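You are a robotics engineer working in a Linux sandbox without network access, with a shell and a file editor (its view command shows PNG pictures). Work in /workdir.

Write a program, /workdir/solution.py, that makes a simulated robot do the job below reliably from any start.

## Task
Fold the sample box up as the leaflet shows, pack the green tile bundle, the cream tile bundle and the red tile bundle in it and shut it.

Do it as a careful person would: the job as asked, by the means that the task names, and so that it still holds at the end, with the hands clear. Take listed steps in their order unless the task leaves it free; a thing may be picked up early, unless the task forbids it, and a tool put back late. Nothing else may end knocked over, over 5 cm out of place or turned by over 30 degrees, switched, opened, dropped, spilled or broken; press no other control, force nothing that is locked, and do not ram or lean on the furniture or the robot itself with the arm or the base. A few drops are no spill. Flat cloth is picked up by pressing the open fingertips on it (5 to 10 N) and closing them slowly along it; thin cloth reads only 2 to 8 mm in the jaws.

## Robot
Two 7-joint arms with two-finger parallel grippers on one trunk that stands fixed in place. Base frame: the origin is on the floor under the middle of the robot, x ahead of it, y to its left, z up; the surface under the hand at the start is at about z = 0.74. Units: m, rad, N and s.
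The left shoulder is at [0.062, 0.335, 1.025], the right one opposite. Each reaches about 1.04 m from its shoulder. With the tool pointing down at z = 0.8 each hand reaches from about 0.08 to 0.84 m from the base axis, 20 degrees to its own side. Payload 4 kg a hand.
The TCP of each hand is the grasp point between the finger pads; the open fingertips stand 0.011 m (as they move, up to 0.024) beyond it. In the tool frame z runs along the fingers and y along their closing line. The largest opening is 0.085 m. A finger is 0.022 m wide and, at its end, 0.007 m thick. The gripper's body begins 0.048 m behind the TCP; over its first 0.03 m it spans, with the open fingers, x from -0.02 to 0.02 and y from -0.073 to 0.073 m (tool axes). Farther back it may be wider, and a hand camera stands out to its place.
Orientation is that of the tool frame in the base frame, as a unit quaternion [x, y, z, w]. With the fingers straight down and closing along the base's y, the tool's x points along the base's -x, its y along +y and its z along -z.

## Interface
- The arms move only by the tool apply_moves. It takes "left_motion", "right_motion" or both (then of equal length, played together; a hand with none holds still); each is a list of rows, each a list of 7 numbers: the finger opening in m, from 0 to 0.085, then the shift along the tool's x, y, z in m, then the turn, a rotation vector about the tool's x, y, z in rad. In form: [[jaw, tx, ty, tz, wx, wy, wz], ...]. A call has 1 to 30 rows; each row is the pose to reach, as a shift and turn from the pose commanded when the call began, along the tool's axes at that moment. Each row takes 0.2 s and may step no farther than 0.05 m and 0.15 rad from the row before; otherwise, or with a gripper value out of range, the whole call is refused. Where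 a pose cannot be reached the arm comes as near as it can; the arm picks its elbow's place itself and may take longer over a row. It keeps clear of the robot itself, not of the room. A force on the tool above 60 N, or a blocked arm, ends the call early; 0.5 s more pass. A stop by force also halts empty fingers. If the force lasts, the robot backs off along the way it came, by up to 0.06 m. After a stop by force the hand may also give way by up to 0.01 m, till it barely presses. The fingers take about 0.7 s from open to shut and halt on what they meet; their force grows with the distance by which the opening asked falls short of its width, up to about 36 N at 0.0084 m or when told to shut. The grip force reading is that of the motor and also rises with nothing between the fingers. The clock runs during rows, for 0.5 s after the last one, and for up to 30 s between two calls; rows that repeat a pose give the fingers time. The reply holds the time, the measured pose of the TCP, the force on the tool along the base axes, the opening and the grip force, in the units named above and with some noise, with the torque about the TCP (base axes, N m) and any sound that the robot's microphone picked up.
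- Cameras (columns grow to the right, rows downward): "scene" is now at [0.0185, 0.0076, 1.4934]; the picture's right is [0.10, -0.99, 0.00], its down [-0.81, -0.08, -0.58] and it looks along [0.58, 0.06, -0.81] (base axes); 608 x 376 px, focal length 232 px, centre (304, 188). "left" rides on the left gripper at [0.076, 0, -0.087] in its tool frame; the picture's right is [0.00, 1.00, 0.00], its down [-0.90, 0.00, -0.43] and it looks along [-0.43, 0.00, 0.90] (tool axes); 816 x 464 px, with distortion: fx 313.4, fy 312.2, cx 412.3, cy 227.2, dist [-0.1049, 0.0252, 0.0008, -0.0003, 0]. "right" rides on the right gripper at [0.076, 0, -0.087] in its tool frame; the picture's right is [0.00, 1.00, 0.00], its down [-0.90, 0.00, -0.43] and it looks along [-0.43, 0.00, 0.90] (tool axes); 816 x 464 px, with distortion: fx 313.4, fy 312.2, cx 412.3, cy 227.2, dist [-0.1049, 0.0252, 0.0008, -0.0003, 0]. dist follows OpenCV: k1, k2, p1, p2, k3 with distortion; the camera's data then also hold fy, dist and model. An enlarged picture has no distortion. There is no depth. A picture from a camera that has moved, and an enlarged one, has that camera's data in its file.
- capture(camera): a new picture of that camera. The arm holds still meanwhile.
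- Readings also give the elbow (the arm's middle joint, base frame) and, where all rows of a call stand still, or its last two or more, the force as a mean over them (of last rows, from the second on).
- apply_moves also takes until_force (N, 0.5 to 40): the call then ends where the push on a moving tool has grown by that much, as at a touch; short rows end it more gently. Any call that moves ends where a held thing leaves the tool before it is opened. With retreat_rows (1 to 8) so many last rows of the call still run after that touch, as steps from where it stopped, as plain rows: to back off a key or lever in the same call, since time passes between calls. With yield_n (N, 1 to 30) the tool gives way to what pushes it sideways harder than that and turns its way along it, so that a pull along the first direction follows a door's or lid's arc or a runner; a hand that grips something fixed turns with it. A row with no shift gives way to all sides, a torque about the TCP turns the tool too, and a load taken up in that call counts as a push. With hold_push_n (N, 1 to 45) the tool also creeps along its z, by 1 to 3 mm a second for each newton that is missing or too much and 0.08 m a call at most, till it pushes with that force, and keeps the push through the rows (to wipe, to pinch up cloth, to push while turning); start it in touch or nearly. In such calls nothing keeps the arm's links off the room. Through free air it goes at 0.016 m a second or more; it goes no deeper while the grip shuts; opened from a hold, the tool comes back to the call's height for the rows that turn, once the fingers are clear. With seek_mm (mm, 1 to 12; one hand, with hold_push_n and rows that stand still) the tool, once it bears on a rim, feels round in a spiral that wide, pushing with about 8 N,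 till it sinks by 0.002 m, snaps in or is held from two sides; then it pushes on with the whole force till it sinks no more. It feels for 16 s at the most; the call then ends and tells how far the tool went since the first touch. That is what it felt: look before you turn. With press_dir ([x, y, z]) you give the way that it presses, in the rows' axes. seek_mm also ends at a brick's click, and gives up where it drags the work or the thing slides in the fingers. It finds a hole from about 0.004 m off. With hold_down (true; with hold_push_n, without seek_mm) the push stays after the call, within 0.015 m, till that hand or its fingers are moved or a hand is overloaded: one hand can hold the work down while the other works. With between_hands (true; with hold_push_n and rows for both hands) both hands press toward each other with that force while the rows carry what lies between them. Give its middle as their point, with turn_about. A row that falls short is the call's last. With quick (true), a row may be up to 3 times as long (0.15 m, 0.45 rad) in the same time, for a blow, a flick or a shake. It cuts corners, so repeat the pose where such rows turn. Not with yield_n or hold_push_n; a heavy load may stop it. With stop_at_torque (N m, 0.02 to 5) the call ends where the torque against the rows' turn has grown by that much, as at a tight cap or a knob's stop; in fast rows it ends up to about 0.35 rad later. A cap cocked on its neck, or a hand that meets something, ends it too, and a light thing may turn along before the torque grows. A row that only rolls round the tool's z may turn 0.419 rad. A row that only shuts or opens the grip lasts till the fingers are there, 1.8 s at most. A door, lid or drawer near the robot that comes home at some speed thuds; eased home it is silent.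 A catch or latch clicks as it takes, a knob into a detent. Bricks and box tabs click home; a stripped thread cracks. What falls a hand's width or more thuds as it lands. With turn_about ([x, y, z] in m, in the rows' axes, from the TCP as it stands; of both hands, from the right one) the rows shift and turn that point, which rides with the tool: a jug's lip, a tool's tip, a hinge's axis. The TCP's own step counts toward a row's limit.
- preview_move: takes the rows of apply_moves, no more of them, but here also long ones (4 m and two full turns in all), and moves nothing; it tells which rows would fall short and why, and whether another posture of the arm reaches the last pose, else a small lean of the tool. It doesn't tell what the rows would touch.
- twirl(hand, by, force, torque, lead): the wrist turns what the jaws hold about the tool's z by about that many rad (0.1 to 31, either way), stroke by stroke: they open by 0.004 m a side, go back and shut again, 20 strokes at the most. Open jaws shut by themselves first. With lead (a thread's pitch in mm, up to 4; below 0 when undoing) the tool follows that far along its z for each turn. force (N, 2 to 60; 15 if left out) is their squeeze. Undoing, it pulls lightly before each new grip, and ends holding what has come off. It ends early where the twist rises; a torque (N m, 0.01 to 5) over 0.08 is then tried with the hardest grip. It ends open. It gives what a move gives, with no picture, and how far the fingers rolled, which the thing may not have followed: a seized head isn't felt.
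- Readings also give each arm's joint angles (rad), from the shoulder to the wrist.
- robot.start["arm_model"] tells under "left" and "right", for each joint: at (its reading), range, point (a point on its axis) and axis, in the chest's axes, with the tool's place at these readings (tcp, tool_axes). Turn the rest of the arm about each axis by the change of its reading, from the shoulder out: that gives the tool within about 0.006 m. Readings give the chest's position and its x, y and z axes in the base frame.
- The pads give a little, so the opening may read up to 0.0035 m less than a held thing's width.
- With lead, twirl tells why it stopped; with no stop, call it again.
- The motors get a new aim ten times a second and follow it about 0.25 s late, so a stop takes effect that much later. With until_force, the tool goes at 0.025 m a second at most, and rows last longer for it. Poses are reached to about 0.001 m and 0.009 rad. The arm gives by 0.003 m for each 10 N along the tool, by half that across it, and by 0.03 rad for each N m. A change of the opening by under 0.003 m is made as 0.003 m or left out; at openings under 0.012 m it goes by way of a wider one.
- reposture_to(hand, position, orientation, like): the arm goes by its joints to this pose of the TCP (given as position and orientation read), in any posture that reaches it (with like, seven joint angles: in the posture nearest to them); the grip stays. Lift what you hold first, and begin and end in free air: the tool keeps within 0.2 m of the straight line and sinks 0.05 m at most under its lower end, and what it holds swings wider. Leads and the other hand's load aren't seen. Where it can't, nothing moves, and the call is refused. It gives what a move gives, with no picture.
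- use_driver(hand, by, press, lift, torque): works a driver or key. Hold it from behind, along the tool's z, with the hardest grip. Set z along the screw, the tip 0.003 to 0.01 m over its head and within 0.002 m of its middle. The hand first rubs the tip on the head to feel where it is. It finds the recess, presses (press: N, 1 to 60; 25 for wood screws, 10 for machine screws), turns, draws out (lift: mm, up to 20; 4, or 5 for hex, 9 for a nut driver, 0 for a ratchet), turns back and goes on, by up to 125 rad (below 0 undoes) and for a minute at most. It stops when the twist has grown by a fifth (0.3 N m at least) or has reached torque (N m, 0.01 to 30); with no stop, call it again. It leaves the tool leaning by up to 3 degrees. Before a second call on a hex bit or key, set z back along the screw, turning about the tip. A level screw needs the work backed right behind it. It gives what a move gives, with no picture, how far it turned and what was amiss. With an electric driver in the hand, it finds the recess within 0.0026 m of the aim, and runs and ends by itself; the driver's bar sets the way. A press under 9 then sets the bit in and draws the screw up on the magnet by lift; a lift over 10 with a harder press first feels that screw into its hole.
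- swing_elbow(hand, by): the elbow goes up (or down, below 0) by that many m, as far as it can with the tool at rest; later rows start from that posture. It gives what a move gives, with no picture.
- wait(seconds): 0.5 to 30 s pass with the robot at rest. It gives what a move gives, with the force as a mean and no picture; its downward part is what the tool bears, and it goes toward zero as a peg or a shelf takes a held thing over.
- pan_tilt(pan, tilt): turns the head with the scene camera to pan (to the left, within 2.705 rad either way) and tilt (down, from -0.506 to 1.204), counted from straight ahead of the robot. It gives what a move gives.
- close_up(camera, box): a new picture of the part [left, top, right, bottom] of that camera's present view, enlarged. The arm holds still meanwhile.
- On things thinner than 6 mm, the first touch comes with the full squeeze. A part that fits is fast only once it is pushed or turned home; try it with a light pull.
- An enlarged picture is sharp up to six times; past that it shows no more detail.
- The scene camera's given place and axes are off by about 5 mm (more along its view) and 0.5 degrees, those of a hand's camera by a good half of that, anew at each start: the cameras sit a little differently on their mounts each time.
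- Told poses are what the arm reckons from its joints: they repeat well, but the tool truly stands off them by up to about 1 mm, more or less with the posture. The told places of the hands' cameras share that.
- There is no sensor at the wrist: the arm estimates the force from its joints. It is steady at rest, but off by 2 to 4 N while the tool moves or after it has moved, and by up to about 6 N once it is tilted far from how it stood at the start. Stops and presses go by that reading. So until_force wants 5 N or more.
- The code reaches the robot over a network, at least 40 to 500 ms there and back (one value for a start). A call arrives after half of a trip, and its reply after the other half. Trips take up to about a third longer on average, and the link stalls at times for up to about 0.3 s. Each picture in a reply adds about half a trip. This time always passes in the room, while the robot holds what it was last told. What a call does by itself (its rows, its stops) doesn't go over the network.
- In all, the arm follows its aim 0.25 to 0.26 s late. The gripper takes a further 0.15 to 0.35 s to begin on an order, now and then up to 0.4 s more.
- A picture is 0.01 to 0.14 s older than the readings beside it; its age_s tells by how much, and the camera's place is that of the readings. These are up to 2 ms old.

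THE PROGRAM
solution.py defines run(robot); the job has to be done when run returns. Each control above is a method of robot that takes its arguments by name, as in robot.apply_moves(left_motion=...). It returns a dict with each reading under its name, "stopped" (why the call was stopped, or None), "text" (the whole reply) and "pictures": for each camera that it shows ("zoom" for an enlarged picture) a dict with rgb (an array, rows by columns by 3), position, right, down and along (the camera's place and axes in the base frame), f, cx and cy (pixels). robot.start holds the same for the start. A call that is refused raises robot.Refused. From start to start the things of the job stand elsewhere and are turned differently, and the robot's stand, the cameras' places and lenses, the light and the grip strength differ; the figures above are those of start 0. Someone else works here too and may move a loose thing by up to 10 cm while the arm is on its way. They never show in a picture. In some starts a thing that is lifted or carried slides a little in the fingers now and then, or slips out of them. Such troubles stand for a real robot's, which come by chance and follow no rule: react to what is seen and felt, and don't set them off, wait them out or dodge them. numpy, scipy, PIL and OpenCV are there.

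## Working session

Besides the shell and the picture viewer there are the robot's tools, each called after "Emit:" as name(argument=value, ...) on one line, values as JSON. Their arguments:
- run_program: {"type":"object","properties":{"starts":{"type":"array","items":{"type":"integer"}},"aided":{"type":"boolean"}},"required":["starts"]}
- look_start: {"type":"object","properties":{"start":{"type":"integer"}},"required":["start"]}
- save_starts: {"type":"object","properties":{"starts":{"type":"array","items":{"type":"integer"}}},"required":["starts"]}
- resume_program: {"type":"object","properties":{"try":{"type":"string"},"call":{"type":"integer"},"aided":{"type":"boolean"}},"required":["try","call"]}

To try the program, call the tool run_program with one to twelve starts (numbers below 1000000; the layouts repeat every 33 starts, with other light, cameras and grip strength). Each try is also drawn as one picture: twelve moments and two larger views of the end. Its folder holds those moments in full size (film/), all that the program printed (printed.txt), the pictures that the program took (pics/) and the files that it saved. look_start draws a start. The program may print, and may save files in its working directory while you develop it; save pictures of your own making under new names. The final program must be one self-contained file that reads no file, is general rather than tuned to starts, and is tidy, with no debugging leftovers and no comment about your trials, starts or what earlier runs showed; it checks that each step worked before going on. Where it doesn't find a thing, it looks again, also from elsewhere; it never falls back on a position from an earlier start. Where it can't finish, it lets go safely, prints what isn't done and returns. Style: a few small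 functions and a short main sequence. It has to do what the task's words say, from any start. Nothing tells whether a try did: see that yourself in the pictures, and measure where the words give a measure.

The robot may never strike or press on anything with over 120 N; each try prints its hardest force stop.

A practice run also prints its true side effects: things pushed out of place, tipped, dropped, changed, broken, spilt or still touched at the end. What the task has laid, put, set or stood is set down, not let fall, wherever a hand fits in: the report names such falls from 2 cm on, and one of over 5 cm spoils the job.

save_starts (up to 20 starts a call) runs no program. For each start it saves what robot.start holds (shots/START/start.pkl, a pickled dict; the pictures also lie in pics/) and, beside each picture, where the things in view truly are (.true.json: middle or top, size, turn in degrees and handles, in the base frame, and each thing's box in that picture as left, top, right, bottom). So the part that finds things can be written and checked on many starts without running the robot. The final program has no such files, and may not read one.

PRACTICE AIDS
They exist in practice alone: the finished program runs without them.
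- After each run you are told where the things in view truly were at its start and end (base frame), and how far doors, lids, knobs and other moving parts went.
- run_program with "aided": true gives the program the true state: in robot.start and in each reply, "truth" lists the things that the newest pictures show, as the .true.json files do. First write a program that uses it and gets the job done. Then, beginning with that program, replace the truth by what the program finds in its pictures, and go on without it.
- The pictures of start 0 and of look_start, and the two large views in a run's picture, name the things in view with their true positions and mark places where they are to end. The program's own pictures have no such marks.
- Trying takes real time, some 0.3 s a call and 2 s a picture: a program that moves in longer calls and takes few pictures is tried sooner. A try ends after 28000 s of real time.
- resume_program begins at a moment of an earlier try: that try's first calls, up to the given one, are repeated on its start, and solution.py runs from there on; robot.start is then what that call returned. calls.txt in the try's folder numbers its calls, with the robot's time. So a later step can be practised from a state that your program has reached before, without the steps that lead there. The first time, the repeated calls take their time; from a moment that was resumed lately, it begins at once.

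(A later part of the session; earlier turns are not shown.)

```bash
    grip = side_grip(box, side)
    around = grip.opened(44).moved(box.axes @ (2 * side * A))
    arms.go(back, around.raised(100), around)
    pinch(arms, back, grip, "side")
    arms.go(back, grip.moved(-2 * UP))


def fold_ear(arms, box, side, end):
    """Pushes an ear at the front (-1) or back (1) round past its place."""
    hand = hands(box)[end > 0]
    out, ahead = side * A, end * B

    def pushing(angle, away=0.0):
        along = ahead * cos(angle) - out * sin(angle)
        normal = out * cos(angle) + ahead * sin(angle)
        half = 11 * abs(normal @ A) + 10 * abs(normal @ B) + HALF
        hinge = out * SIDE_HINGE + ahead * EAR_HINGE
        return box.pose(hinge + 38 * along + (half + away) * normal + 18 * UP, unit(-0.35 * ahead - UP), A)

    arms.go(hand, pushing(-35, 8).raised(100), pushing(-35, 8))
    arms.go(hand, *map(pushing, np.linspace(-25, 150, 17)))
    arms.wait(10)
    log(arms, "ear over")
    arms.go(hand, *map(pushing, range(135, 79, -15)), pushing(70, 6))
    lift_clear(arms, hand, height=100)
    log(arms, "ear")


def fold_front_ears(arms, box):
    """Turns both front ears in; the near side stays held."""
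    hold_side(arms, box, 1)
    fold_ear(arms, box, 1, -1)
    let_go(arms, hands(box)[1])
    hold_side(arms, box, -1)
    fold_ear(arms, box, -1, -1)


def scooping(box, end, length, angle, lift=0.0, a=0.0):
    """A flat-lying finger under the free edge of the panels that reach out from one end of the floor."""
    out = end * B
    along, top = -rising(out, 30), rising(out, 120)
    edge = a * A + out * END_HINGE + lift * UP + length * rising(out, angle)
    return box.pose(edge - 17 * rising(out, max(angle, 30)) + 7 * along - 12.5 * top, along, A)


def swing_up(arms, box, end, length, held, height, a):
    """One hand lifts the box till the other gets under an end of it, sets it down, and the other swings that end up."""
    hand, holder = hands(box)[::-1] if end > 0 else hands(box)
    arms.go(holder, held, held.moved(height * UP), step=8)
    log(arms, "lifted")
    under = scooping(box, end, length, 0, 44, a)
    ready = under.moved(box.axes @ (45 * end * B))
    arms.go(hand, ready.raised(110), ready)
    arms.go(hand, under, step=10)
    lifts = np.linspace(44, -2, 11)
    angles = np.degrees(np.arcsin((44 - lifts) / length))
    arms.move({holder: [held.moved(np.interp(lift, [-2, 44], [-2, height]) * UP) for lift in lifts],
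               hand: [scooping(box, end, length, angle, lift, a) for angle, lift in zip(angles, lifts)]})
    log(arms, "lowered")
    arms.go(hand, *[scooping(box, end, length, angle, 0, a * min(1, (86 - angle) / 40))
                    for angle in np.linspace(angles[-1], 86, 24)])
    log(arms, "raised")


def straddling(box, inner, tilt, jaw):
    """The hand leaning back over the front wall, with its inner fingertip at a point (b, z)."""
    across = B * cos(tilt) + UP * sin(tilt)
    return box.pose(np.r_[0, inner] - across * jaw / 2, B * sin(tilt) - UP * cos(tilt), A, jaw)


def roll_over(arms, box):
    """One finger backs the front wall while the other rolls the inner wall over the ears and down."""
    front = hands(box)[0]
    arms.go(front, *[straddling(box, (-89 + 34 * sin(a), 54 + 23 * cos(a)), 58 - a / 6, min(47, 15 + 0.7 * a))
                     for a in range(0, 91, 15)], step=4)
    log(arms, "top")
    for droop in range(10, 61, 10):
        reach = np.interp(droop, [20, 60], [26, 42])
        inner = (np.array([0, -79.6, 52.5]) + reach * rising(B, -droop) + HALF * rising(B, 90 - droop))[1:]
        tilt = np.interp(droop, [0, 60], [42, 0])
        arms.go(front, straddling(box, inner, tilt, (inner[0] + 87.9) / cos(tilt)), step=4)
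    log(arms, "drooped")


def lock_front(arms, box):
    """Squeezes the inner wall against the front wall and presses its tabs into their slots, till they click."""
    front = hands(box)[0]
    for jaw, z in ((30, 7), (26, 7), (22, 7.5), (18, 8), (14, 8.5), (11, 8.5), (0, 8)):
        arms.go(front, straddling(box, (max(jaw, 10) / 2 + jaw / 2 - 87.9, z), 0, jaw), step=4)
    log(arms, f"squeezed {arms.width(front):.1f}")
    let_go(arms, front, 40, 72)
    log(arms, "free")
    press(arms, front, box, (0, -82, WALL + 2 * HALF), depth=9)
    log(arms, "pressed")
    release(arms, front, 72)
    if not arms.clicks:
        raise Trouble("the front wall's tabs have not clicked into their slots")


def fold_front(arms, box):
    swing_up(arms, box, -1, 106.5, side_grip(box, -1, 82), 64, -45)
    arms.go(hands(box)[1], side_grip(box, -1).moved(-2 * UP), turn=0.06)
    roll_over(arms, box)
    lock_front(arms, box)


def fold_back(arms, box):
    """Holds the box by its front wall, turns the back ears in and raises the back wall with the lid."""
    front, back = hands(box)
    hold = box.pose([0, -83, 20])
    arms.go(front, hold.opened(40).raised(70), hold.opened(40))
    pinch(arms, front, hold, "front wall", 9.6)
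    let_go(arms, back)
    fold_ear(arms, box, 1, 1)
    fold_ear(arms, box, -1, 1)
    length = WALL + LID + FLAP
    swing_up(arms, box, 1, length, hold, 60, 0)
    arms.go(back, scooping(box, 1, length, 90))
    arms.wait(10)
    arms.go(back, *[scooping(box, 1, length, angle) for angle in range(86, 29, -4)], scooping(box, 1, length + 43, 25))
    log(arms, "back wall")


# ---------------------------------------------------------------- Folding and shutting the lid

LID_REST = 33.0


def on_lid(slope, distance):
    """A point on the middle line of the back wall and lid, when both rise at one slope; distance is from the lid's hinge."""
    return END_HINGE * B + HALF * UP + (WALL + distance) * rising(B, slope)


def wing_way(side, slope, angle):
    return side * A * cos(angle) + rising(B, slope + 90) * sin(angle)


def twist(arms, hand, what, there, back):
    """Pinches a panel of the lid, turns it through some grips, and eases it back through others."""
    arms.go(hand, there[0].opened(OPEN).back(100), there[0].opened(OPEN), step=30)
    pinch(arms, hand, there[0], what)
    arms.go(hand, *there)
    arms.wait(3)
    free = back[-1].opened(26)
    arms.go(hand, *back, free, free, free, free, free.back(100))
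    log(arms, what)


def crease_wing(arms, box, side):
    def grip(angle):
        out = wing_way(side, LID_REST, angle)
        return box.pose(on_lid(LID_REST, 127) + side * WING_HINGE * A + 30 * out, -rising(B, LID_REST), side * out)

    twist(arms, hands(box)[1], "wing", [*map(grip, np.linspace(0, 90, 13))], [*map(grip, np.linspace(85, 55, 5))])


def crease_flap(arms, box):
    """Folds the flap and lays the lid down with it. The flap is left springy: it is what keeps the lid shut."""
    def grip(slope, angle):
        out = rising(B, slope + angle)
        return box.pose(on_lid(slope, LID) + 18 * out, -out, A)

    twist(arms, hands(box)[1], "flap", [grip(*step) for step in np.linspace((LID_REST, 0), (0, 100), 15)],
          [grip(0, angle) for angle in np.linspace(95, 60, 5)])


def overfold_wing(arms, box, side):
    """Presses a wing over onto the lid, so that it stands upright by itself afterwards."""
    back = hands(box)[1]
    out = side * A

    def pushing(angle):
        edge = on_lid(0, 95) + out * WING_HINGE + (WING - 2) * rising(out, angle)
        return box.pose(edge - 14 * rising(out, max(angle, 90)) + 11 * out, unit(-0.15 * B - UP), A)

    ready = pushing(40).moved(box.axes @ (12 * out))
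    arms.go(back, ready.raised(100), ready)
    arms.go(back, *map(pushing, np.linspace(44, 160, 28)))
    log(arms, "over")
    arms.wait(12)
    arms.go(back, *map(pushing, range(150, 69, -10)), pushing(70).moved(box.axes @ (6 * out)))
    lift_clear(arms, back)
    log(arms, "wing")


def fold_lid_edges(arms, box):
    front = hands(box)[0]
    crease_wing(arms, box, 1)
    crease_wing(arms, box, -1)
    crease_flap(arms, box)
    let_go(arms, front)
    press(arms, front, box, on_lid(0, 14) + 4 * UP, along=unit(0.55 * B - UP), depth=10)
    overfold_wing(arms, box, 1)
    overfold_wing(arms, box, -1)
    release(arms, front, 110)


def touching(box, spot, normal):
    """The front hand, lying low, with its fingertips on a face."""
    along, top = -rising(-B, 35), rising(-B, 125)
    return box.pose(spot + 6.5 * abs(normal @ top) * normal, along, A)


def front_stop(box):
    return touching(box, 45 * UP - (END_HINGE + HALF) * B, -B)


def flap_push(box, lid, angle):
    normal = rising(B, lid + angle)
    hinge = on_lid(90, 0) + LID * rising(B, 90 + lid)
    return touching(box, hinge + np.interp(angle, [60, 100], [30, 24]) * rising(B, 90 + lid + angle) + HALF * normal, normal)


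def lid_push(box, lid, wall=90.0, distance=60.0, jaw=72.0):
    """One finger on the lid; as the lid comes down, the other one comes to stand behind the back wall."""
    normal = rising(B, wall + lid - 90)
    spot = on_lid(wall, 0) + distance * rising(B, wall + lid) + HALF * normal
    span = spot - (on_lid(wall, 0) + HALF * B - 12 * UP)
    slope = max(30, np.degrees(np.arctan2(-span[1], span[2])))
    top, jaw = rising(B, slope + 90), min(jaw, np.linalg.norm(span))
    return box.pose(spot + max(0, -6.5 * normal @ top) * normal - jaw / 2 * top, -rising(B, slope), A, jaw)


def raise_lid(arms, box):
    """Lifts the lid by a wing, so that it stays high enough for a finger to get under it."""
    back = hands(box)[1]
    side = 1 if box.origin[0] < 460 else -1

    def grip(slope):
        along, out = rising(B, slope), wing_way(side, slope, 95)
        return box.pose(on_lid(slope, 85) + side * WING_HINGE * A + 22 * out, -along * cos(42) - out * sin(42), out)

    arms.go(back, grip(0).opened(36).raised(120), grip(0).opened(36))
    pinch(arms, back, grip(0), "wing")
    arms.go(back, *map(grip, range(4, 81, 4)))
    arms.wait(10)
    free = grip(32).opened(24)
    arms.go(back, *map(grip, range(76, 31, -4)), free, free, free, free, free.moved(90 * UP))
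    log(arms, "lid raised")


def swing_lid_over(arms, box):
    """Pushes the lid up and over till the wings have started down between the sides."""
    back = hands(box)[1]
    ready = scooping(box, 1, 275, 9)
    arms.go(back, ready.raised(260), ready, *[scooping(box, 1, 216, angle) for angle in range(12, 77, 4)])
    log(arms, "lid up")
    arms.go(back, *[lid_push(box, 0, *step) for step in np.linspace((79, 140, 0), (90, 60, 72), 9)],
            *[lid_push(box, lid) for lid in range(3, 58, 3)])
    log(arms, "lid over")


def tuck_flap(arms, box):
    """Bends the flap back with one hand while the other lowers the lid, till the flap is behind the front wall."""
    front, back = hands(box)
    arms.go(front, front_stop(box).back(15), flap_push(box, 64, 40).back(30))
    arms.go(back, *[lid_push(box, lid) for lid in (60, 63, 66)])
    arms.go(front, *[flap_push(box, 64, angle) for angle in np.linspace(45, 116, 16)])
    log(arms, "flap bent")
    lids = (67, 70, 72, 74, 75, 76)
    arms.move({back: [lid_push(box, lid + 2) for lid in lids], front: [flap_push(box, lid, 116) for lid in lids]})
    log(arms, "flap in")
    arms.go(front, *[flap_push(box, 76, angle) for angle in (108, 100, 90, 80)], flap_push(box, 76, 80).back(15),
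            front_stop(box).back(15), front_stop(box))


def press_lid_home(arms, box):
    """Presses the lid level; if something holds it up, eases it back and returns False."""
    back = hands(box)[1]
    for lids in ((81, 83, 85), (87, 89, 91, 93)):
        arms.go(back, *[lid_push(box, lid) for lid in lids])
        log(arms, f"lid {lids[-1]} short {arms.measured(back).tip[2] - arms.aim[back].tip[2]:.1f}")
        if arms.measured(back).tip[2] - arms.aim[back].tip[2] > 4.5:
            arms.go(back, *[lid_push(box, lid) for lid in range(lids[-1], 56, -3)])
            return False
    arms.wait(10)
    return True


def shut_lid(arms, box):
    front, back = hands(box)
    arms.go(front, front_stop(box).back(20).raised(110), front_stop(box).back(20))
    arms.go(front, front_stop(box), step=8)
    raise_lid(arms, box)
    swing_lid_over(arms, box)
    for _ in range(3):
        tuck_flap(arms, box)
        if press_lid_home(arms, box):
            break
    else:
        raise Trouble("the lid does not go down")
    arms.go(back, arms.aim[back].moved(box.axes @ (4 * B + 20 * UP)), step=4)
    arms.go(front, front_stop(box).back(60))
    step_aside(arms, *SIDE)
    log(arms, f"shut, slope {lid_slope(arms.look('scene'), box)}")
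    if lid_slope(arms.look("scene"), box) > 10:
        raise Trouble("the lid has not stayed shut")


# ---------------------------------------------------------------- The job


def give_up(arms):
    """Sets down or lets go of whatever the hands hold and lifts them clear."""
    for hand in SIDE:
        try:
            if arms.aim[hand].jaw < TILE - 5 < arms.width(hand):
                set_down(arms, hand, arms.aim[hand].raised(7))
            else:
                let_go(arms, hand, max(30.0, arms.aim[hand].jaw), 200)
        except (Trouble, arms.robot.Refused) as trouble:
            print(f"The {hand} hand could not be taken clear: {trouble}")


def run(robot):
    arms = Arms(robot)
    left_to_do = ["folding the box", "packing the tile bundles", "shutting the lid"]
    try:
        table = Table(arms)
        box = fold_sides(arms, lay_out_blank(arms, table))
        fold_front_ears(arms, box)
        fold_front(arms, box)
        fold_back(arms, box)
        fold_lid_edges(arms, box)
        left_to_do.pop(0)
        pack_tiles(arms, table, box)
        left_to_do.pop(0)
        shut_lid(arms, box)
        print("The box is folded, packed and shut.")
    except (Trouble, robot.Refused) as trouble:
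        give_up(arms)
        print(f"Stopped because {trouble}. Not done: {', '.join(left_to_do)}.")
EOF
cat > src/dbg.py <<'EOF'


np.set_printoptions(precision=1, suppress=True, linewidth=200)
SH={'right side':'RS','left side':'LS','front wall':'FW','wall top':'WT','inner wall':'IW','back wall':'BW','lid':'LID','lid flap':'FL','right lid wing':'RW','left lid wing':'LW','right front ear':'RFE','left front ear':'LFE','right back ear':'RBE','left back ear':'LBE'}
LAST={}
def truth(r): return {t['name'].replace('sample box ',''):t for t in r.get('truth',[])}
def notes(r):
    keys=('time_s','left_','right_','chest','head','left joints','right joints')
    return ' | '.join(l for l in r['text'].split('\n') if not l.startswith(keys))
def log(arms,tag):
    r=arms.reply
    if tag is False:
        if 'heard' in r['text']: print('   ~',round(r['time_s']),notes(r)[:100])
        return
    if tag is None: print('   !',round(r['time_s']),notes(r)[:200]); return
    T=truth(r); s=f"{r['time_s']:.0f} {tag}:"
    for k,t in sorted(T.items()):
        if 'now' in t and abs(t['now']-LAST.get(k,0))>1.6: s+=f" {SH[k]}={t['now']:.0f}"; LAST[k]=t['now']
    if 'sample box' in T:
        b=T['sample box']; p=np.array([1000*b['centre'][0],1000*b['centre'][1],(b['yaw']+270)%360-180,b['tilt']])
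        if np.abs(p-LAST.get('box',0)).max()>1.4: s+=f" @{p.astype(int)}"; LAST['box']=p
    for n in TILES:
        if n+' tile bundle' in T:
            p=1000*np.array(T[n+' tile bundle']['centre'])
            if np.abs(p-LAST.get(n,0)).max()>3: s+=f" {n}@{p.astype(int)}"; LAST[n]=p
    F=[np.linalg.norm(r[h+'_force']) for h in SIDE]
    if max(F)>7: s+=f" F{F[0]:.0f}/{F[1]:.0f}"
    print(s)
EOF
cat > build.sh <<'EOF'
#!/bin/bash
# build.sh final | build.sh [extra main]
cd /workdir/src
if [ "$1" = final ]; then cat [1-9]_*.py | grep -v '^ *log(' > ../solution.py; else cat [1-9]_*.py dbg.py $@ > ../solution.py; fi
python -m py_compile ../solution.py; python -m pyflakes ../solution.py 2>/dev/null; wc -l ../solution.py
EOF
chmod +x build.sh; ./build.sh
cat > dev/chk.py <<'EOF'
import sys; sys.path.insert(0,'/workdir/dev')
from fake import *
g=load(); g['feel']=lambda arms,hand,pose,way,reach=14:(arms.go(hand,pose),3.5)[1]
g['pinch']=lambda arms,hand,grip,*a:arms.go(hand,grip); g['lid_slope']=lambda *a:0; g['Arms'].look=lambda *a:None
globals().update({k:v for k,v in g.items() if k not in('reach','grip','SH')})
for edge in map(int,sys.argv[1:]):
    r=Fake(); arms=Arms(r); arms.clicks=1; box=Frame(edge+90,70,-np.pi/2); front,back=hands(box)
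    step_aside(arms,*SIDE); slide_blank(arms,box,box,(1,1),edge)
    fold_sides(arms,box); fold_front_ears(arms,box); fold_front(arms,box); fold_back(arms,box); fold_lid_edges(arms,box); step_aside(arms,*SIDE); shut_lid(arms,box)
    print(edge,round(r.t),r.calls); r.report(3)
EOF
python dev/chk.py 328 369 371 438 | grep -E '^[0-9]|!'
```

```text
1178 ../solution.py
  ! step_aside       lo=403 hi=570 mast=524 j6=72 gap=999 low=262 j7=178
  ! start_far_side   lo=259 hi=525 mast=177 j6=48 gap=144 low=31 j7=171
  ! <lambda>         lo=255 hi=255 mast=186 j6=38 gap=161 low=5 j7=125
  ! start_far_side   lo=249 hi=531 mast=172 j6=53 gap=96 low=5 j7=180
  ! fold_side        lo=250 hi=606 mast=174 j6=65 gap=41 low=5 j7=134
  ! raise_lid        lo=401 hi=656 mast=474 j6=94 gap=82 low=35 j7=166
  ! step_aside       lo=403 hi=570 mast=524 j6=72 gap=999 low=262 j7=178
  ! start_far_side   lo=275 hi=561 mast=213 j6=52 gap=144 low=31 j7=171
  ! <lambda>         lo=273 hi=273 mast=221 j6=35 gap=161 low=5 j7=129
  ! start_far_side   lo=265 hi=566 mast=207 j6=57 gap=96 low=5 j7=179
  ! fold_side        lo=266 hi=645 mast=209 j6=70 gap=41 low=5 j7=134
  ! step_aside       lo=403 hi=570 mast=524 j6=72 gap=999 low=262 j7=178
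  ! start_far_side   lo=276 hi=563 mast=214 j6=52 gap=144 low=31 j7=171
  ! <lambda>         lo=274 hi=274 mast=223 j6=35 gap=161 low=5 j7=129
  ! start_far_side   lo=266 hi=568 mast=209 j6=57 gap=96 low=5 j7=179
  ! fold_side        lo=267 hi=647 mast=211 j6=71 gap=41 low=5 j7=134
  ! <lambda>         lo=352 hi=352 mast=570 j6=50 gap=999 low=36 j7=166
  ! swing_lid_over   lo=399 hi=481 mast=477 j6=89 gap=129 low=8 j7=80
  ! step_aside       lo=403 hi=570 mast=524 j6=72 gap=999 low=262 j7=178
  ! start_far_side   lo=306 hi=630 mast=275 j6=65 gap=97 low=5 j7=155
  ! fold_side        lo=317 hi=703 mast=290 j6=77 gap=34 low=5 j7=132
  ! swing_lid_over   lo=466 hi=538 mast=535 j6=91 gap=129 low=8 j7=80
```

```bash
cd /workdir; ls; ls runs | tail -5; cat build.sh; wc -l src/*; cat src/1_move.py
```

```text
__pycache__
build.sh
dev
pics
runs
shots
solution.py
src
start0
030_start7
031_start7
032_start7
033_start7
034_start7
#!/bin/bash
# build.sh final | build.sh [extra main]
cd /workdir/src
if [ "$1" = final ]; then cat [1-9]_*.py | grep -v '^ *log(' > ../solution.py; else cat [1-9]_*.py dbg.py $@ > ../solution.py; fi
python -m py_compile ../solution.py; python -m pyflakes ../solution.py 2>/dev/null; wc -l ../solution.py
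  282 src/1_move.py
  211 src/2_see.py
  243 src/3_tiles.py
  414 src/4_fold.py
   28 src/dbg.py
 1178 total
"""Folds a flat sample box as its leaflet shows, packs three tile bundles in it and shuts it.

Lengths are in mm. Headings and turns are in radians, all other angles in degrees.
"""
import re

import cv2
import numpy as np
from scipy.spatial.transform import Rotation

UP = np.array([0.0, 0.0, 1.0])
TOOL_DOWN = np.diag([1.0, -1.0, -1.0])
SIDE = {"left": 1, "right": -1}
SHOULDER = {h: np.array([62.0, 335.0 * s, 1025.0]) for h, s in SIDE.items()}
TABLE_Z = 740.0
OPEN = 85.0

# The blank, measured from the middle of its floor to the middle of the card's thickness.
A, B = np.eye(3)[:2]
HALF = 1.4
SIDE_HINGE, EAR_HINGE, END_HINGE, WING_HINGE = 81.5, 83.2, 86.5, 77.0
WALL, LID, WING, FLAP = 51.3, 162.8, 45.0, 43.4
HALF_OUTLINE = [(78, -193), (80, -141), (122, -141), (131, -121), (132.8, -83), (132.8, 83), (131, 121), (122, 141),
                (78.5, 141), (89.5, 146.5), (109.5, 166.5), (122, 191.5), (122, 280), (77, 295), (73, 300.6), (61, 344)]
OUTLINE = np.array([(a, b, 2) for a, b in HALF_OUTLINE] + [(-a, b, 2) for a, b in HALF_OUTLINE[::-1]], float)
TILE, TILE_HEIGHT = 48.0, 18.0

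# Colours, as weights on brightness, warmth and redness.
CARD = np.array([0.0, 1.0, 0.5])
TILES = {"green": np.array([0.0, 0.3, -1.3]), "cream": np.array([1.0, 0.0, 0.0]), "red": np.array([0.0, 0.0, 1.0])}


class Trouble(Exception):
    """A step that could not be done."""


def unit(v):
    v = np.asarray(v, float)
    return v / np.linalg.norm(v)


def sin(deg):
    return np.sin(np.radians(deg))


def cos(deg):
    return np.cos(np.radians(deg))


def tan(deg):
    return np.tan(np.radians(deg))


def rising(out, angle):
    """The way a panel points that lay along `out` and has been folded up by an angle."""
    return out * cos(angle) + UP * sin(angle)


def finger_reach(jaw):
    """How far the fingertips stand beyond the TCP at an opening."""
    return np.sqrt(57.5 ** 2 - (jaw / 2 - 5.5) ** 2) - 33.2


# ---------------------------------------------------------------- Moving


class Pose:
    """A hand: the point between its fingertips, its axes and its opening."""

    def __init__(self, tip, axes, jaw):
        self.tip, self.axes, self.jaw = np.asarray(tip, float), axes, float(jaw)

    @classmethod
    def of(cls, tip, along, camera, jaw=0.0):
        z = unit(along)
        x = unit(camera - z * np.dot(camera, z))
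        return cls(tip, np.column_stack([x, np.cross(z, x), z]), jaw)

    @property
    def tcp(self):
        return self.tip - self.axes[:, 2] * finger_reach(self.jaw)

    def moved(self, by):
        return Pose(self.tip + by, self.axes, self.jaw)

    def back(self, by):
        return self.moved(-by * self.axes[:, 2])

    def raised(self, height):
        return self.moved(UP * (TABLE_Z + height - self.tip[2]))

    def opened(self, jaw):
        """The same TCP with another opening."""
        return Pose(self.tcp + self.axes[:, 2] * finger_reach(jaw), self.axes, jaw)


def lean_and_spin(axes, near):
    """Axes as a lean from straight down and a spin about the vertical, taken nearest to a given spin."""
    pivot = np.cross(-UP, axes[:, 2])
    size = np.linalg.norm(pivot)
    lean = pivot * (np.arctan2(size, -axes[2, 2]) / size if size > 1e-9 else 0.0)
    x = Rotation.from_rotvec(-lean).apply(axes[:, 0])
    return np.array([lean[0], lean[1], near + (np.arctan2(x[1], x[0]) - near + np.pi) % (2 * np.pi) - np.pi])


def axes_from(turn):
    return (Rotation.from_rotvec([turn[0], turn[1], 0]) * Rotation.from_rotvec([0, 0, turn[2]])).as_matrix() @ TOOL_DOWN


class Arms:
    """Moves the hands through poses in the base frame (mm), keeping track of what was commanded."""

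    def __init__(self, robot):
        self.robot, self.reply = robot, robot.start
        self.aim, self.spin, self.clicks = {}, {}, 0
        for hand in SIDE:
            self.aim[hand] = self.measured(hand, min(OPEN, self.width(hand)))
            reach = self.aim[hand].tip - SHOULDER[hand]
            self.spin[hand] = np.arctan2(reach[1], reach[0]) - SIDE[hand] * self.reply[hand + "_joint angles"][6]

    def width(self, hand):
        return 1000 * self.reply[hand + "_gripper_width"]

    def measured(self, hand, jaw=None):
        jaw = self.aim[hand].jaw if jaw is None else jaw
        axes = Rotation.from_quat(self.reply[hand + "_orientation"]).as_matrix()
        return Pose(1000 * np.array(self.reply[hand + "_position"]) + axes[:, 2] * finger_reach(jaw), axes, jaw)

    def rows(self, hand, way, step, turn):
        """Cuts a way into short rows; the hand spins the way round that its wrist allows."""
        here, rows = self.aim[hand], []
        start = lean_and_spin(here.axes, self.spin[hand])
        for goal in way:
            end = lean_and_spin(goal.axes, -0.45 * SIDE[hand])
            angle = 1.06 * np.linalg.norm(end - start)
            count = max(1, int(np.ceil(max((np.linalg.norm(goal.tcp - here.tcp) + 12 * angle) / step, angle / turn) - 1e-6)))
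            for k in np.arange(1, count + 1) / count:
                between = start + k * (end - start)
                jaw = here.jaw + k * (goal.jaw - here.jaw)
                rows.append((Pose(here.tip + k * (goal.tip - here.tip), axes_from(between), jaw), between[2]))
            here, start = goal, end
        return rows

    def send(self, rows, **options):
        for hand, part in rows.items():
            base = self.aim[hand]
            options[hand + "_motion"] = [
                [pose.jaw / 1000, *(base.axes.T @ (pose.tcp - base.tcp) / 1000).tolist(),
                 *Rotation.from_matrix(base.axes.T @ pose.axes).as_rotvec().tolist()] for pose, _ in part]
        self.reply = self.robot.apply_moves(**options)
        for hand, part in rows.items():
            self.aim[hand], self.spin[hand] = part[-1]
        self.clicks += self.reply["text"].count("click")
        stopped = self.reply["stopped"]
        short = [hand for hand in rows if hand + " hand out of reach" in self.reply["text"]]
        if stopped:
            for hand in SIDE:
                self.aim[hand] = self.measured(hand)
        log(self, None if stopped or short else False)
        for hand in short:
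            if np.linalg.norm(self.measured(hand).tip - self.aim[hand].tip) > 3:
                self.aim[hand] = self.measured(hand)
                raise Trouble(f"the {hand} hand can't reach its place")
        return stopped

    def move(self, ways, step=45.0, turn=0.145, carrying=False, **options):
        """Plays the ways of one or both hands together; returns why it stopped early, if it did."""
        rows = {hand: self.rows(hand, way, step, turn) for hand, way in ways.items()}
        count = max(map(len, rows.values()))
        rows = {hand: part + part[-1:] * (count - len(part)) for hand, part in rows.items()}
        first = 0
        while first < count:
            last = min(count, first + 30)
            for hand, part in rows.items():
                swing = [Rotation.from_matrix(self.aim[hand].axes.T @ p.axes).magnitude() for p, _ in part[first:last]]
                last = min([last] + [first + k for k, angle in enumerate(swing) if angle > 2.7])
            aims = dict(self.aim)
            stopped = self.send({hand: part[first:last] for hand, part in rows.items()}, **options)
            if stopped and "left the tool" in stopped and not carrying:
                first += int(re.search(r"row (\d+)", self.reply["text"]).group(1))
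                rest = {hand: [pose for pose, _ in part[min(first, count - 1):]] for hand, part in rows.items()}
                return self.move({**{hand: [aim] for hand, aim in aims.items()}, **rest}, step, turn, **options)
            if stopped and not carrying and "until_force" not in options:
                raise Trouble(f"a hand was stopped: {stopped}")
            if stopped:
                return stopped
            first = last
        return None

    def go(self, hand, *way, **options):
        return self.move({hand: way}, **options)

    def wait(self, seconds):
        self.reply = self.robot.wait(seconds=seconds)

    def look(self, camera):
        return self.robot.capture(camera=camera)["pictures"][camera]


class Frame:
    """The box's own axes: a across it, away from the robot, b towards the lid, z up from the table (mm)."""

    def __init__(self, x, y, heading):
        self.place = np.array([x, y, heading], float)
        b = np.array([np.cos(heading), np.sin(heading), 0.0])
        self.lid_side = 1 if b[1] > 0 else -1
        self.axes = np.column_stack([self.lid_side * np.cross(b, UP), b, UP])
        self.origin = np.array([x, y, TABLE_Z])

    def point(self, p):
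        return self.origin + np.asarray(p, float) @ self.axes.T

    def shifted(self, by):
        return Frame(*self.point(by)[:2], self.place[2])

    def local(self, p):
        return (np.asarray(p, float) - self.origin) @ self.axes

    def pose(self, p, along=(0, 0, -1), camera=(1, 0, 0), jaw=0.0):
        """The hand with its fingertips at p, pointing along a way, with its camera to one side."""
        return Pose.of(self.point(p), self.axes @ along, self.axes @ camera, jaw)


def hands(box):
    """The hand at the front wall's end of the box and the one at the lid's end."""
    return ("right", "left") if box.lid_side > 0 else ("left", "right")


def within_reach(hand, pose):
    return np.linalg.norm(pose.tcp - 310 * pose.axes[:, 2] - SHOULDER[hand]) < 700


def lift_clear(arms, *names, height=110.0):
    arms.move({hand: [arms.aim[hand].raised(max(height, arms.aim[hand].tip[2] - TABLE_Z))] for hand in names})


def step_aside(arms, *names):
    """Takes hands off to the sides, out of the head camera's view."""
    lift_clear(arms, *names, height=100)
    arms.move({hand: [Pose.of([260, 600 * SIDE[hand], TABLE_Z + 230], -UP, np.array([1.0, 0, 0]), arms.aim[hand].jaw)]
               for hand in names})


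def press(arms, hand, box, spot, along=-UP, camera=A, depth=12.0):
    """Holds the card down with a fingertip; the arm gives outwards under load, so it aims inwards."""
    touch = box.pose(spot, along, camera)
    arms.go(hand, touch.raised(max(80.0, arms.aim[hand].tip[2] - TABLE_Z)), touch.moved(7 * UP))
    inwards = unit((SHOULDER[hand] - touch.tip) * [1, 1, 0])
    arms.go(hand, touch, touch.moved(depth * (0.37 * inwards - UP)), step=4)


def release(arms, hand, height=90.0):
    here = arms.measured(hand)
    arms.go(hand, here.moved(2 * UP), here.moved(10 * UP), step=3)
    arms.go(hand, here.raised(height))


def feel(arms, hand, pose, way, reach=14.0):
    """Goes to a pose and on along a way till something holds the finger back; returns how far it got."""
    for beyond in np.arange(1.0, reach, 3.0):
        arms.go(hand, pose.moved(beyond * way), step=5)
        got = np.dot(arms.measured(hand).tip - pose.tip, way)
        if got < beyond - 2.0:
            log(arms, f"felt {got:.1f}")
            return got
    raise Trouble("the card's edge is not where it should be")


def pinch(arms, hand, grip, what, thickness=2 * HALF):
    """Shuts the fingers, which stand open round a grip, and checks what they hold."""
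    arms.go(hand, *[grip.opened(jaw) for jaw in np.arange(arms.aim[hand].jaw - 16, 6, -16)], grip, grip, grip, grip)
    if arms.width(hand) > thickness + 2:
        arms.wait(0.5)
    log(arms, f"pinched {what} {arms.width(hand):.1f}")
    if not thickness - 1.8 < arms.width(hand) < thickness + 3:
        raise Trouble(f"the {what} is not between the fingers")


def let_go(arms, hand, jaw=36.0, height=100.0):
    here = arms.measured(hand)
    arms.go(hand, here.opened(jaw / 2), here.opened(jaw), here.opened(jaw), here.opened(jaw))
    lift_clear(arms, hand, height=height)
```

```bash
cd /workdir; cat src/2_see.py
```

```text
# ---------------------------------------------------------------- Seeing


def project(picture, points):
    """Pixels of points given in mm, and whether the picture shows them."""
    q = (points / 1000 - picture["position"]) @ np.array([picture["right"], picture["down"], picture["along"]]).T
    depth = np.maximum(q[..., 2], 1e-3)
    x, y = q[..., 0] / depth, q[..., 1] / depth
    r = np.minimum(x * x + y * y, 4.0)
    if picture.get("dist") is not None:
        k1, k2, p1, p2, k3 = picture["dist"]
        gain = 1 + k1 * r + k2 * r ** 2 + k3 * r ** 3
        x, y = x * gain + 2 * p1 * x * y + p2 * (r + 2 * x * x), y * gain + p1 * (r + 2 * y * y) + 2 * p2 * x * y
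    u, v = picture["f"] * x + picture["cx"] - 0.5, picture.get("fy", picture["f"]) * y + picture["cy"] - 0.5
    height, width = picture["rgb"].shape[:2]
    return u, v, (r < 4) & (u > 1) & (u < width - 2) & (v > 1) & (v < height - 2)


def colours(picture, points):
    """Brightness, warmth and redness (as logarithms) at a grid of points; NaN where they are not seen."""
    u, v, seen = project(picture, points)
    rgb = cv2.remap(picture["rgb"].astype(np.float32), u.astype(np.float32), v.astype(np.float32), cv2.INTER_LINEAR)
    red, green, blue = np.moveaxis(np.log(rgb + 12), -1, 0)
    return np.where(seen[..., None], np.stack([green, (red + green) / 2 - blue, red - green], -1), np.nan)


def grid(xs, ys, z=0.0):
    return np.stack([*np.meshgrid(xs, ys, indexing="ij"), np.full((len(xs), len(ys)), TABLE_Z + z)], -1)


def contrast(picture, points, normals, weights, depth):
    """How much more of a colour there is just inside points of an outline than just outside."""
    steps = np.array([-1, -0.66, -0.33, 0.33, 0.66, 1])[:, None, None] * depth
    values = colours(picture, points + steps * normals) @ weights
    return values[:3].mean(0) - values[3:].mean(0)


def best_place(score, place, steps):
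    """Climbs from a place (x, y, heading) to where a score is highest."""
    place, steps = np.array(place, float), np.array(steps, float)
    moves = np.vstack([np.zeros(3), np.eye(3), -np.eye(3)])
    for _ in range(80):
        best = np.argmax([score(place + move * steps) for move in moves])
        place += moves[best] * steps
        steps /= 2 if best == 0 else 1
        if steps[0] < 0.2:
            break
    return place


def rim(corners, spacing):
    """Points along a polygon that runs anticlockwise, with their outward normals."""
    points, normals = [], []
    for start, end in zip(corners, np.roll(corners, -1, 0)):
        count = int(np.linalg.norm(end - start) / spacing)
        points += [start + (end - start) * k / (count + 1) for k in range(1, count + 1)]
        normals += [np.cross(unit(end - start), UP)] * count
    return np.array(points), np.array(normals)


def spot_blank(picture):
    """Where the flat blank's shape best matches the card's colour."""
    xs, ys = np.arange(-100, 1300, 6.0), np.arange(-760, 760, 6.0)
    warmth = colours(picture, grid(xs, ys)) @ CARD
    table = np.nanpercentile(warmth[np.ix_((xs > 450) & (xs < 800), abs(ys) < 550)], 35)
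    card = np.nan_to_num(np.clip(warmth - table, 0, 0.3)).astype(np.float32)
    found = []
    for heading in np.radians(np.arange(1.5, 360, 3)):
        shape = np.zeros((129, 129), np.float32)
        cv2.fillPoly(shape, [np.round(Frame(0, 0, heading).point(OUTLINE)[:, 1::-1] / 6 + 64).astype(np.int32)], 1)
        border = cv2.dilate(shape, np.ones((9, 9))) - shape
        match = cv2.matchTemplate(card, shape / shape.sum() - border / border.sum(), cv2.TM_CCORR)
        _, score, _, (j, i) = cv2.minMaxLoc(match)
        found.append((score, xs[i + 64], ys[j + 64], (heading + np.pi) % (2 * np.pi) - np.pi))
    return Frame(*max(found)[1:])


def fit_blank(pictures, guess):
    """Fits the blank's outline to pictures; returns its place and the share of the outline that shows an edge."""
    points, normals = rim(OUTLINE, 6)

    def edges(place, depth):
        box = Frame(*place)
        found = [contrast(picture, box.point(points), normals @ box.axes.T, CARD, depth) for picture in pictures]
        return np.clip(np.concatenate(found), -0.05, 0.3)

    place = guess.place
    for depth in (30, 12, 5):
        place = best_place(lambda p: np.nansum(edges(p, depth)), place, (depth / 3, depth / 3, depth / 600))
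    seen = edges(place, 6)
    return Frame(*place), np.sum(seen > 0.08) / max(40, np.sum(np.isfinite(seen)))


def table_edge(pictures):
    """The x at which the bright table top ends towards the robot, or None."""
    xs = np.arange(250, 620, 1.0)
    light = np.hstack([colours(picture, grid(xs, np.arange(-480, 480, 8.0)))[..., 0] for picture in pictures])
    drop = light[8:] - light[:-8]
    known = np.isfinite(drop).sum(1)
    share = np.sum(drop > 0.15, 1) / np.maximum(known, 20)
    rows = np.flatnonzero(share > 0.5)
    return xs[rows[-1]] + 1 if len(rows) else None


class TableMap:
    """The table top as a picture shows it, in colours counted from those of the bare wood."""

    def __init__(self, picture, edge):
        self.picture = picture
        self.xs, self.ys = np.arange(edge - 60, 1020, 4.0), np.arange(-680, 680, 4.0)
        tones = colours(picture, grid(self.xs, self.ys, TILE_HEIGHT))
        self.tones = np.nan_to_num(tones - np.nanmedian(tones[20:100, 40:-40], (0, 1)), nan=-2)
        light, warmth, redness = np.moveaxis(cv2.blur(self.tones, (3, 3)), -1, 0)
        self.level = ((-0.3 < light) & (light < 0.17) & (warmth > -0.13) & (abs(redness - 0.05) < 0.15)).astype(float)

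    def is_flat(self, spot):
        """Whether there is nothing but wood or flat card round a spot."""
        return self.level[np.ix_(abs(self.xs - spot[0]) < 55, abs(self.ys - spot[1]) < 55)].mean() > 0.97

    def spot_tile(self, colour):
        """The place of the patch of a tile's colour that stands out most from the wood or card round it, or None."""
        ring = np.zeros((33, 33))
        cv2.circle(ring, (16, 16), 13, 1, 4)
        share = cv2.filter2D(self.level, -1, ring / ring.sum(), borderType=cv2.BORDER_CONSTANT)
        value = np.clip(self.tones @ TILES[colour], -0.3, 0.5)
        around = cv2.filter2D(value * self.level, -1, ring / ring.sum()) / np.maximum(share, 0.1)
        around += 3 * cv2.filter2D(np.maximum(value, 0) * (1 - self.level) * (self.tones[..., 0] > 0), -1, ring / ring.sum())
        score = (cv2.blur(value, (11, 11)) - around) * np.clip((share - 0.45) / 0.3, 0, 1)
        found = []
        while len(found) < 5 and score.max() > 0.08:
            i, j = np.unravel_index(np.argmax(score), score.shape)
            place, clearness = fit_tile(self.picture, colour, (self.xs[i], self.ys[j]), 24)
            found.append((score[i, j] + 2 * clearness, *place))
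            score[max(0, i - 12):i + 13, max(0, j - 12):j + 13] = 0
        return np.array(max(found)[1:]) if found and max(found)[0] > 0.25 else None


def fit_tile(picture, colour, guess, span=40):
    """Fits a tile's outline near a guess; returns its place (x, y, turn) and the contrast of its weakest side."""
    points, normals = rim(np.array([(1, -1, 0), (1, 1, 0), (-1, 1, 0), (-1, -1, 0)]) * TILE / 2, 3)
    beside_label = abs(points).min(1, initial=99, where=[True, True, False]) > 11
    points, normals = points[beside_label], normals[beside_label]
    dark = colour != "cream"
    weights = TILES[colour] - [0.3 * dark, 0, 0]

    def sides(place, depth):
        turn = Rotation.from_rotvec(place[2] * UP)
        outline, out = turn.apply(points) + [*place[:2], TABLE_Z], turn.apply(normals)
        flank_seen = np.sum(out * (1000 * np.array(picture["position"]) - outline), 1) > 0
        outline[:, 2] += TILE_HEIGHT * ~(flank_seen & dark)
        return np.clip(np.nan_to_num(contrast(picture, outline, out, weights, depth)), -0.05, 0.4).reshape(4, -1).mean(1)

    offsets = np.arange(-span, span + 1, 8)
    place = max(([guess[0] + x, guess[1] + y, turn] for x in offsets for y in offsets for turn in np.radians(range(0, 90, 18))),
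                key=lambda p: sides(p, 12).sum())
    for depth in (8, 3):
        place = best_place(lambda p: sides(p, depth).sum(), place, (2, 2, 0.08))
    return place, sides(place, 4).min()


def lid_slope(picture, box):
    """How much farther the lid's far edge seems to lie at the front than at its hinge; a shut lid shows none."""
    across = np.arange(40.0, 220.0)
    points = box.point([[(a, b, WALL + 2 * HALF) for a in across] for b in (-60, -50, -40, 40, 50, 60)])
    warmth = (colours(picture, points) @ CARD).reshape(2, 3, -1).mean(1)
    card = warmth > np.nanmedian(warmth[1, -60:]) + 0.12
    front, rear = [across[row].max(initial=0) for row in card]
    return front - rear if rear else np.inf


class Table:
    """What has been seen of the table: its front edge, its free room and the tiles' places."""

    def __init__(self, arms):
        self.arms, self.edge, self.map, self.tiles = arms, None, None, {}
        arms.robot.pan_tilt(pan=0.0, tilt=0.92)

    def views(self):
        """Pictures of the table: from the head and, as long as more are wanted, from above with each hand."""
        step_aside(self.arms, *SIDE)
        yield self.arms.look("scene")
        for hand, side in SIDE.items():
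            for y in (380, 120):
                above = Pose.of([480, side * y, TABLE_Z + 270], [0.5, 0, -1], UP, OPEN)
                self.arms.go(hand, above)
                yield self.arms.look(hand)
            step_aside(self.arms, hand)

    def survey(self, colours_wanted, blank_wanted=False):
        """Looks till the things wanted are found; returns the blank's place if that is among them."""
        missing, box, self.map = list(colours_wanted), None, None
        for picture in self.views():
            self.edge = self.edge or table_edge([picture])
            if self.edge is None:
                continue
            seen = TableMap(picture, self.edge)
            self.map = self.map or seen
            for colour in list(missing):
                place = seen.spot_tile(colour)
                if place is not None:
                    self.tiles[colour] = place
                    missing.remove(colour)
            if blank_wanted and box is None:
                fitted, share = fit_blank([picture], spot_blank(picture))
                box = fitted if share > 0.6 else None
            log(self.arms, f"survey edge {self.edge} {box and box.place} {self.tiles}")
            if not missing and (box or not blank_wanted):
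                return box
        raise Trouble("can't find the " + (f"{missing[0]} tile bundle" if missing else "flat box"))
```

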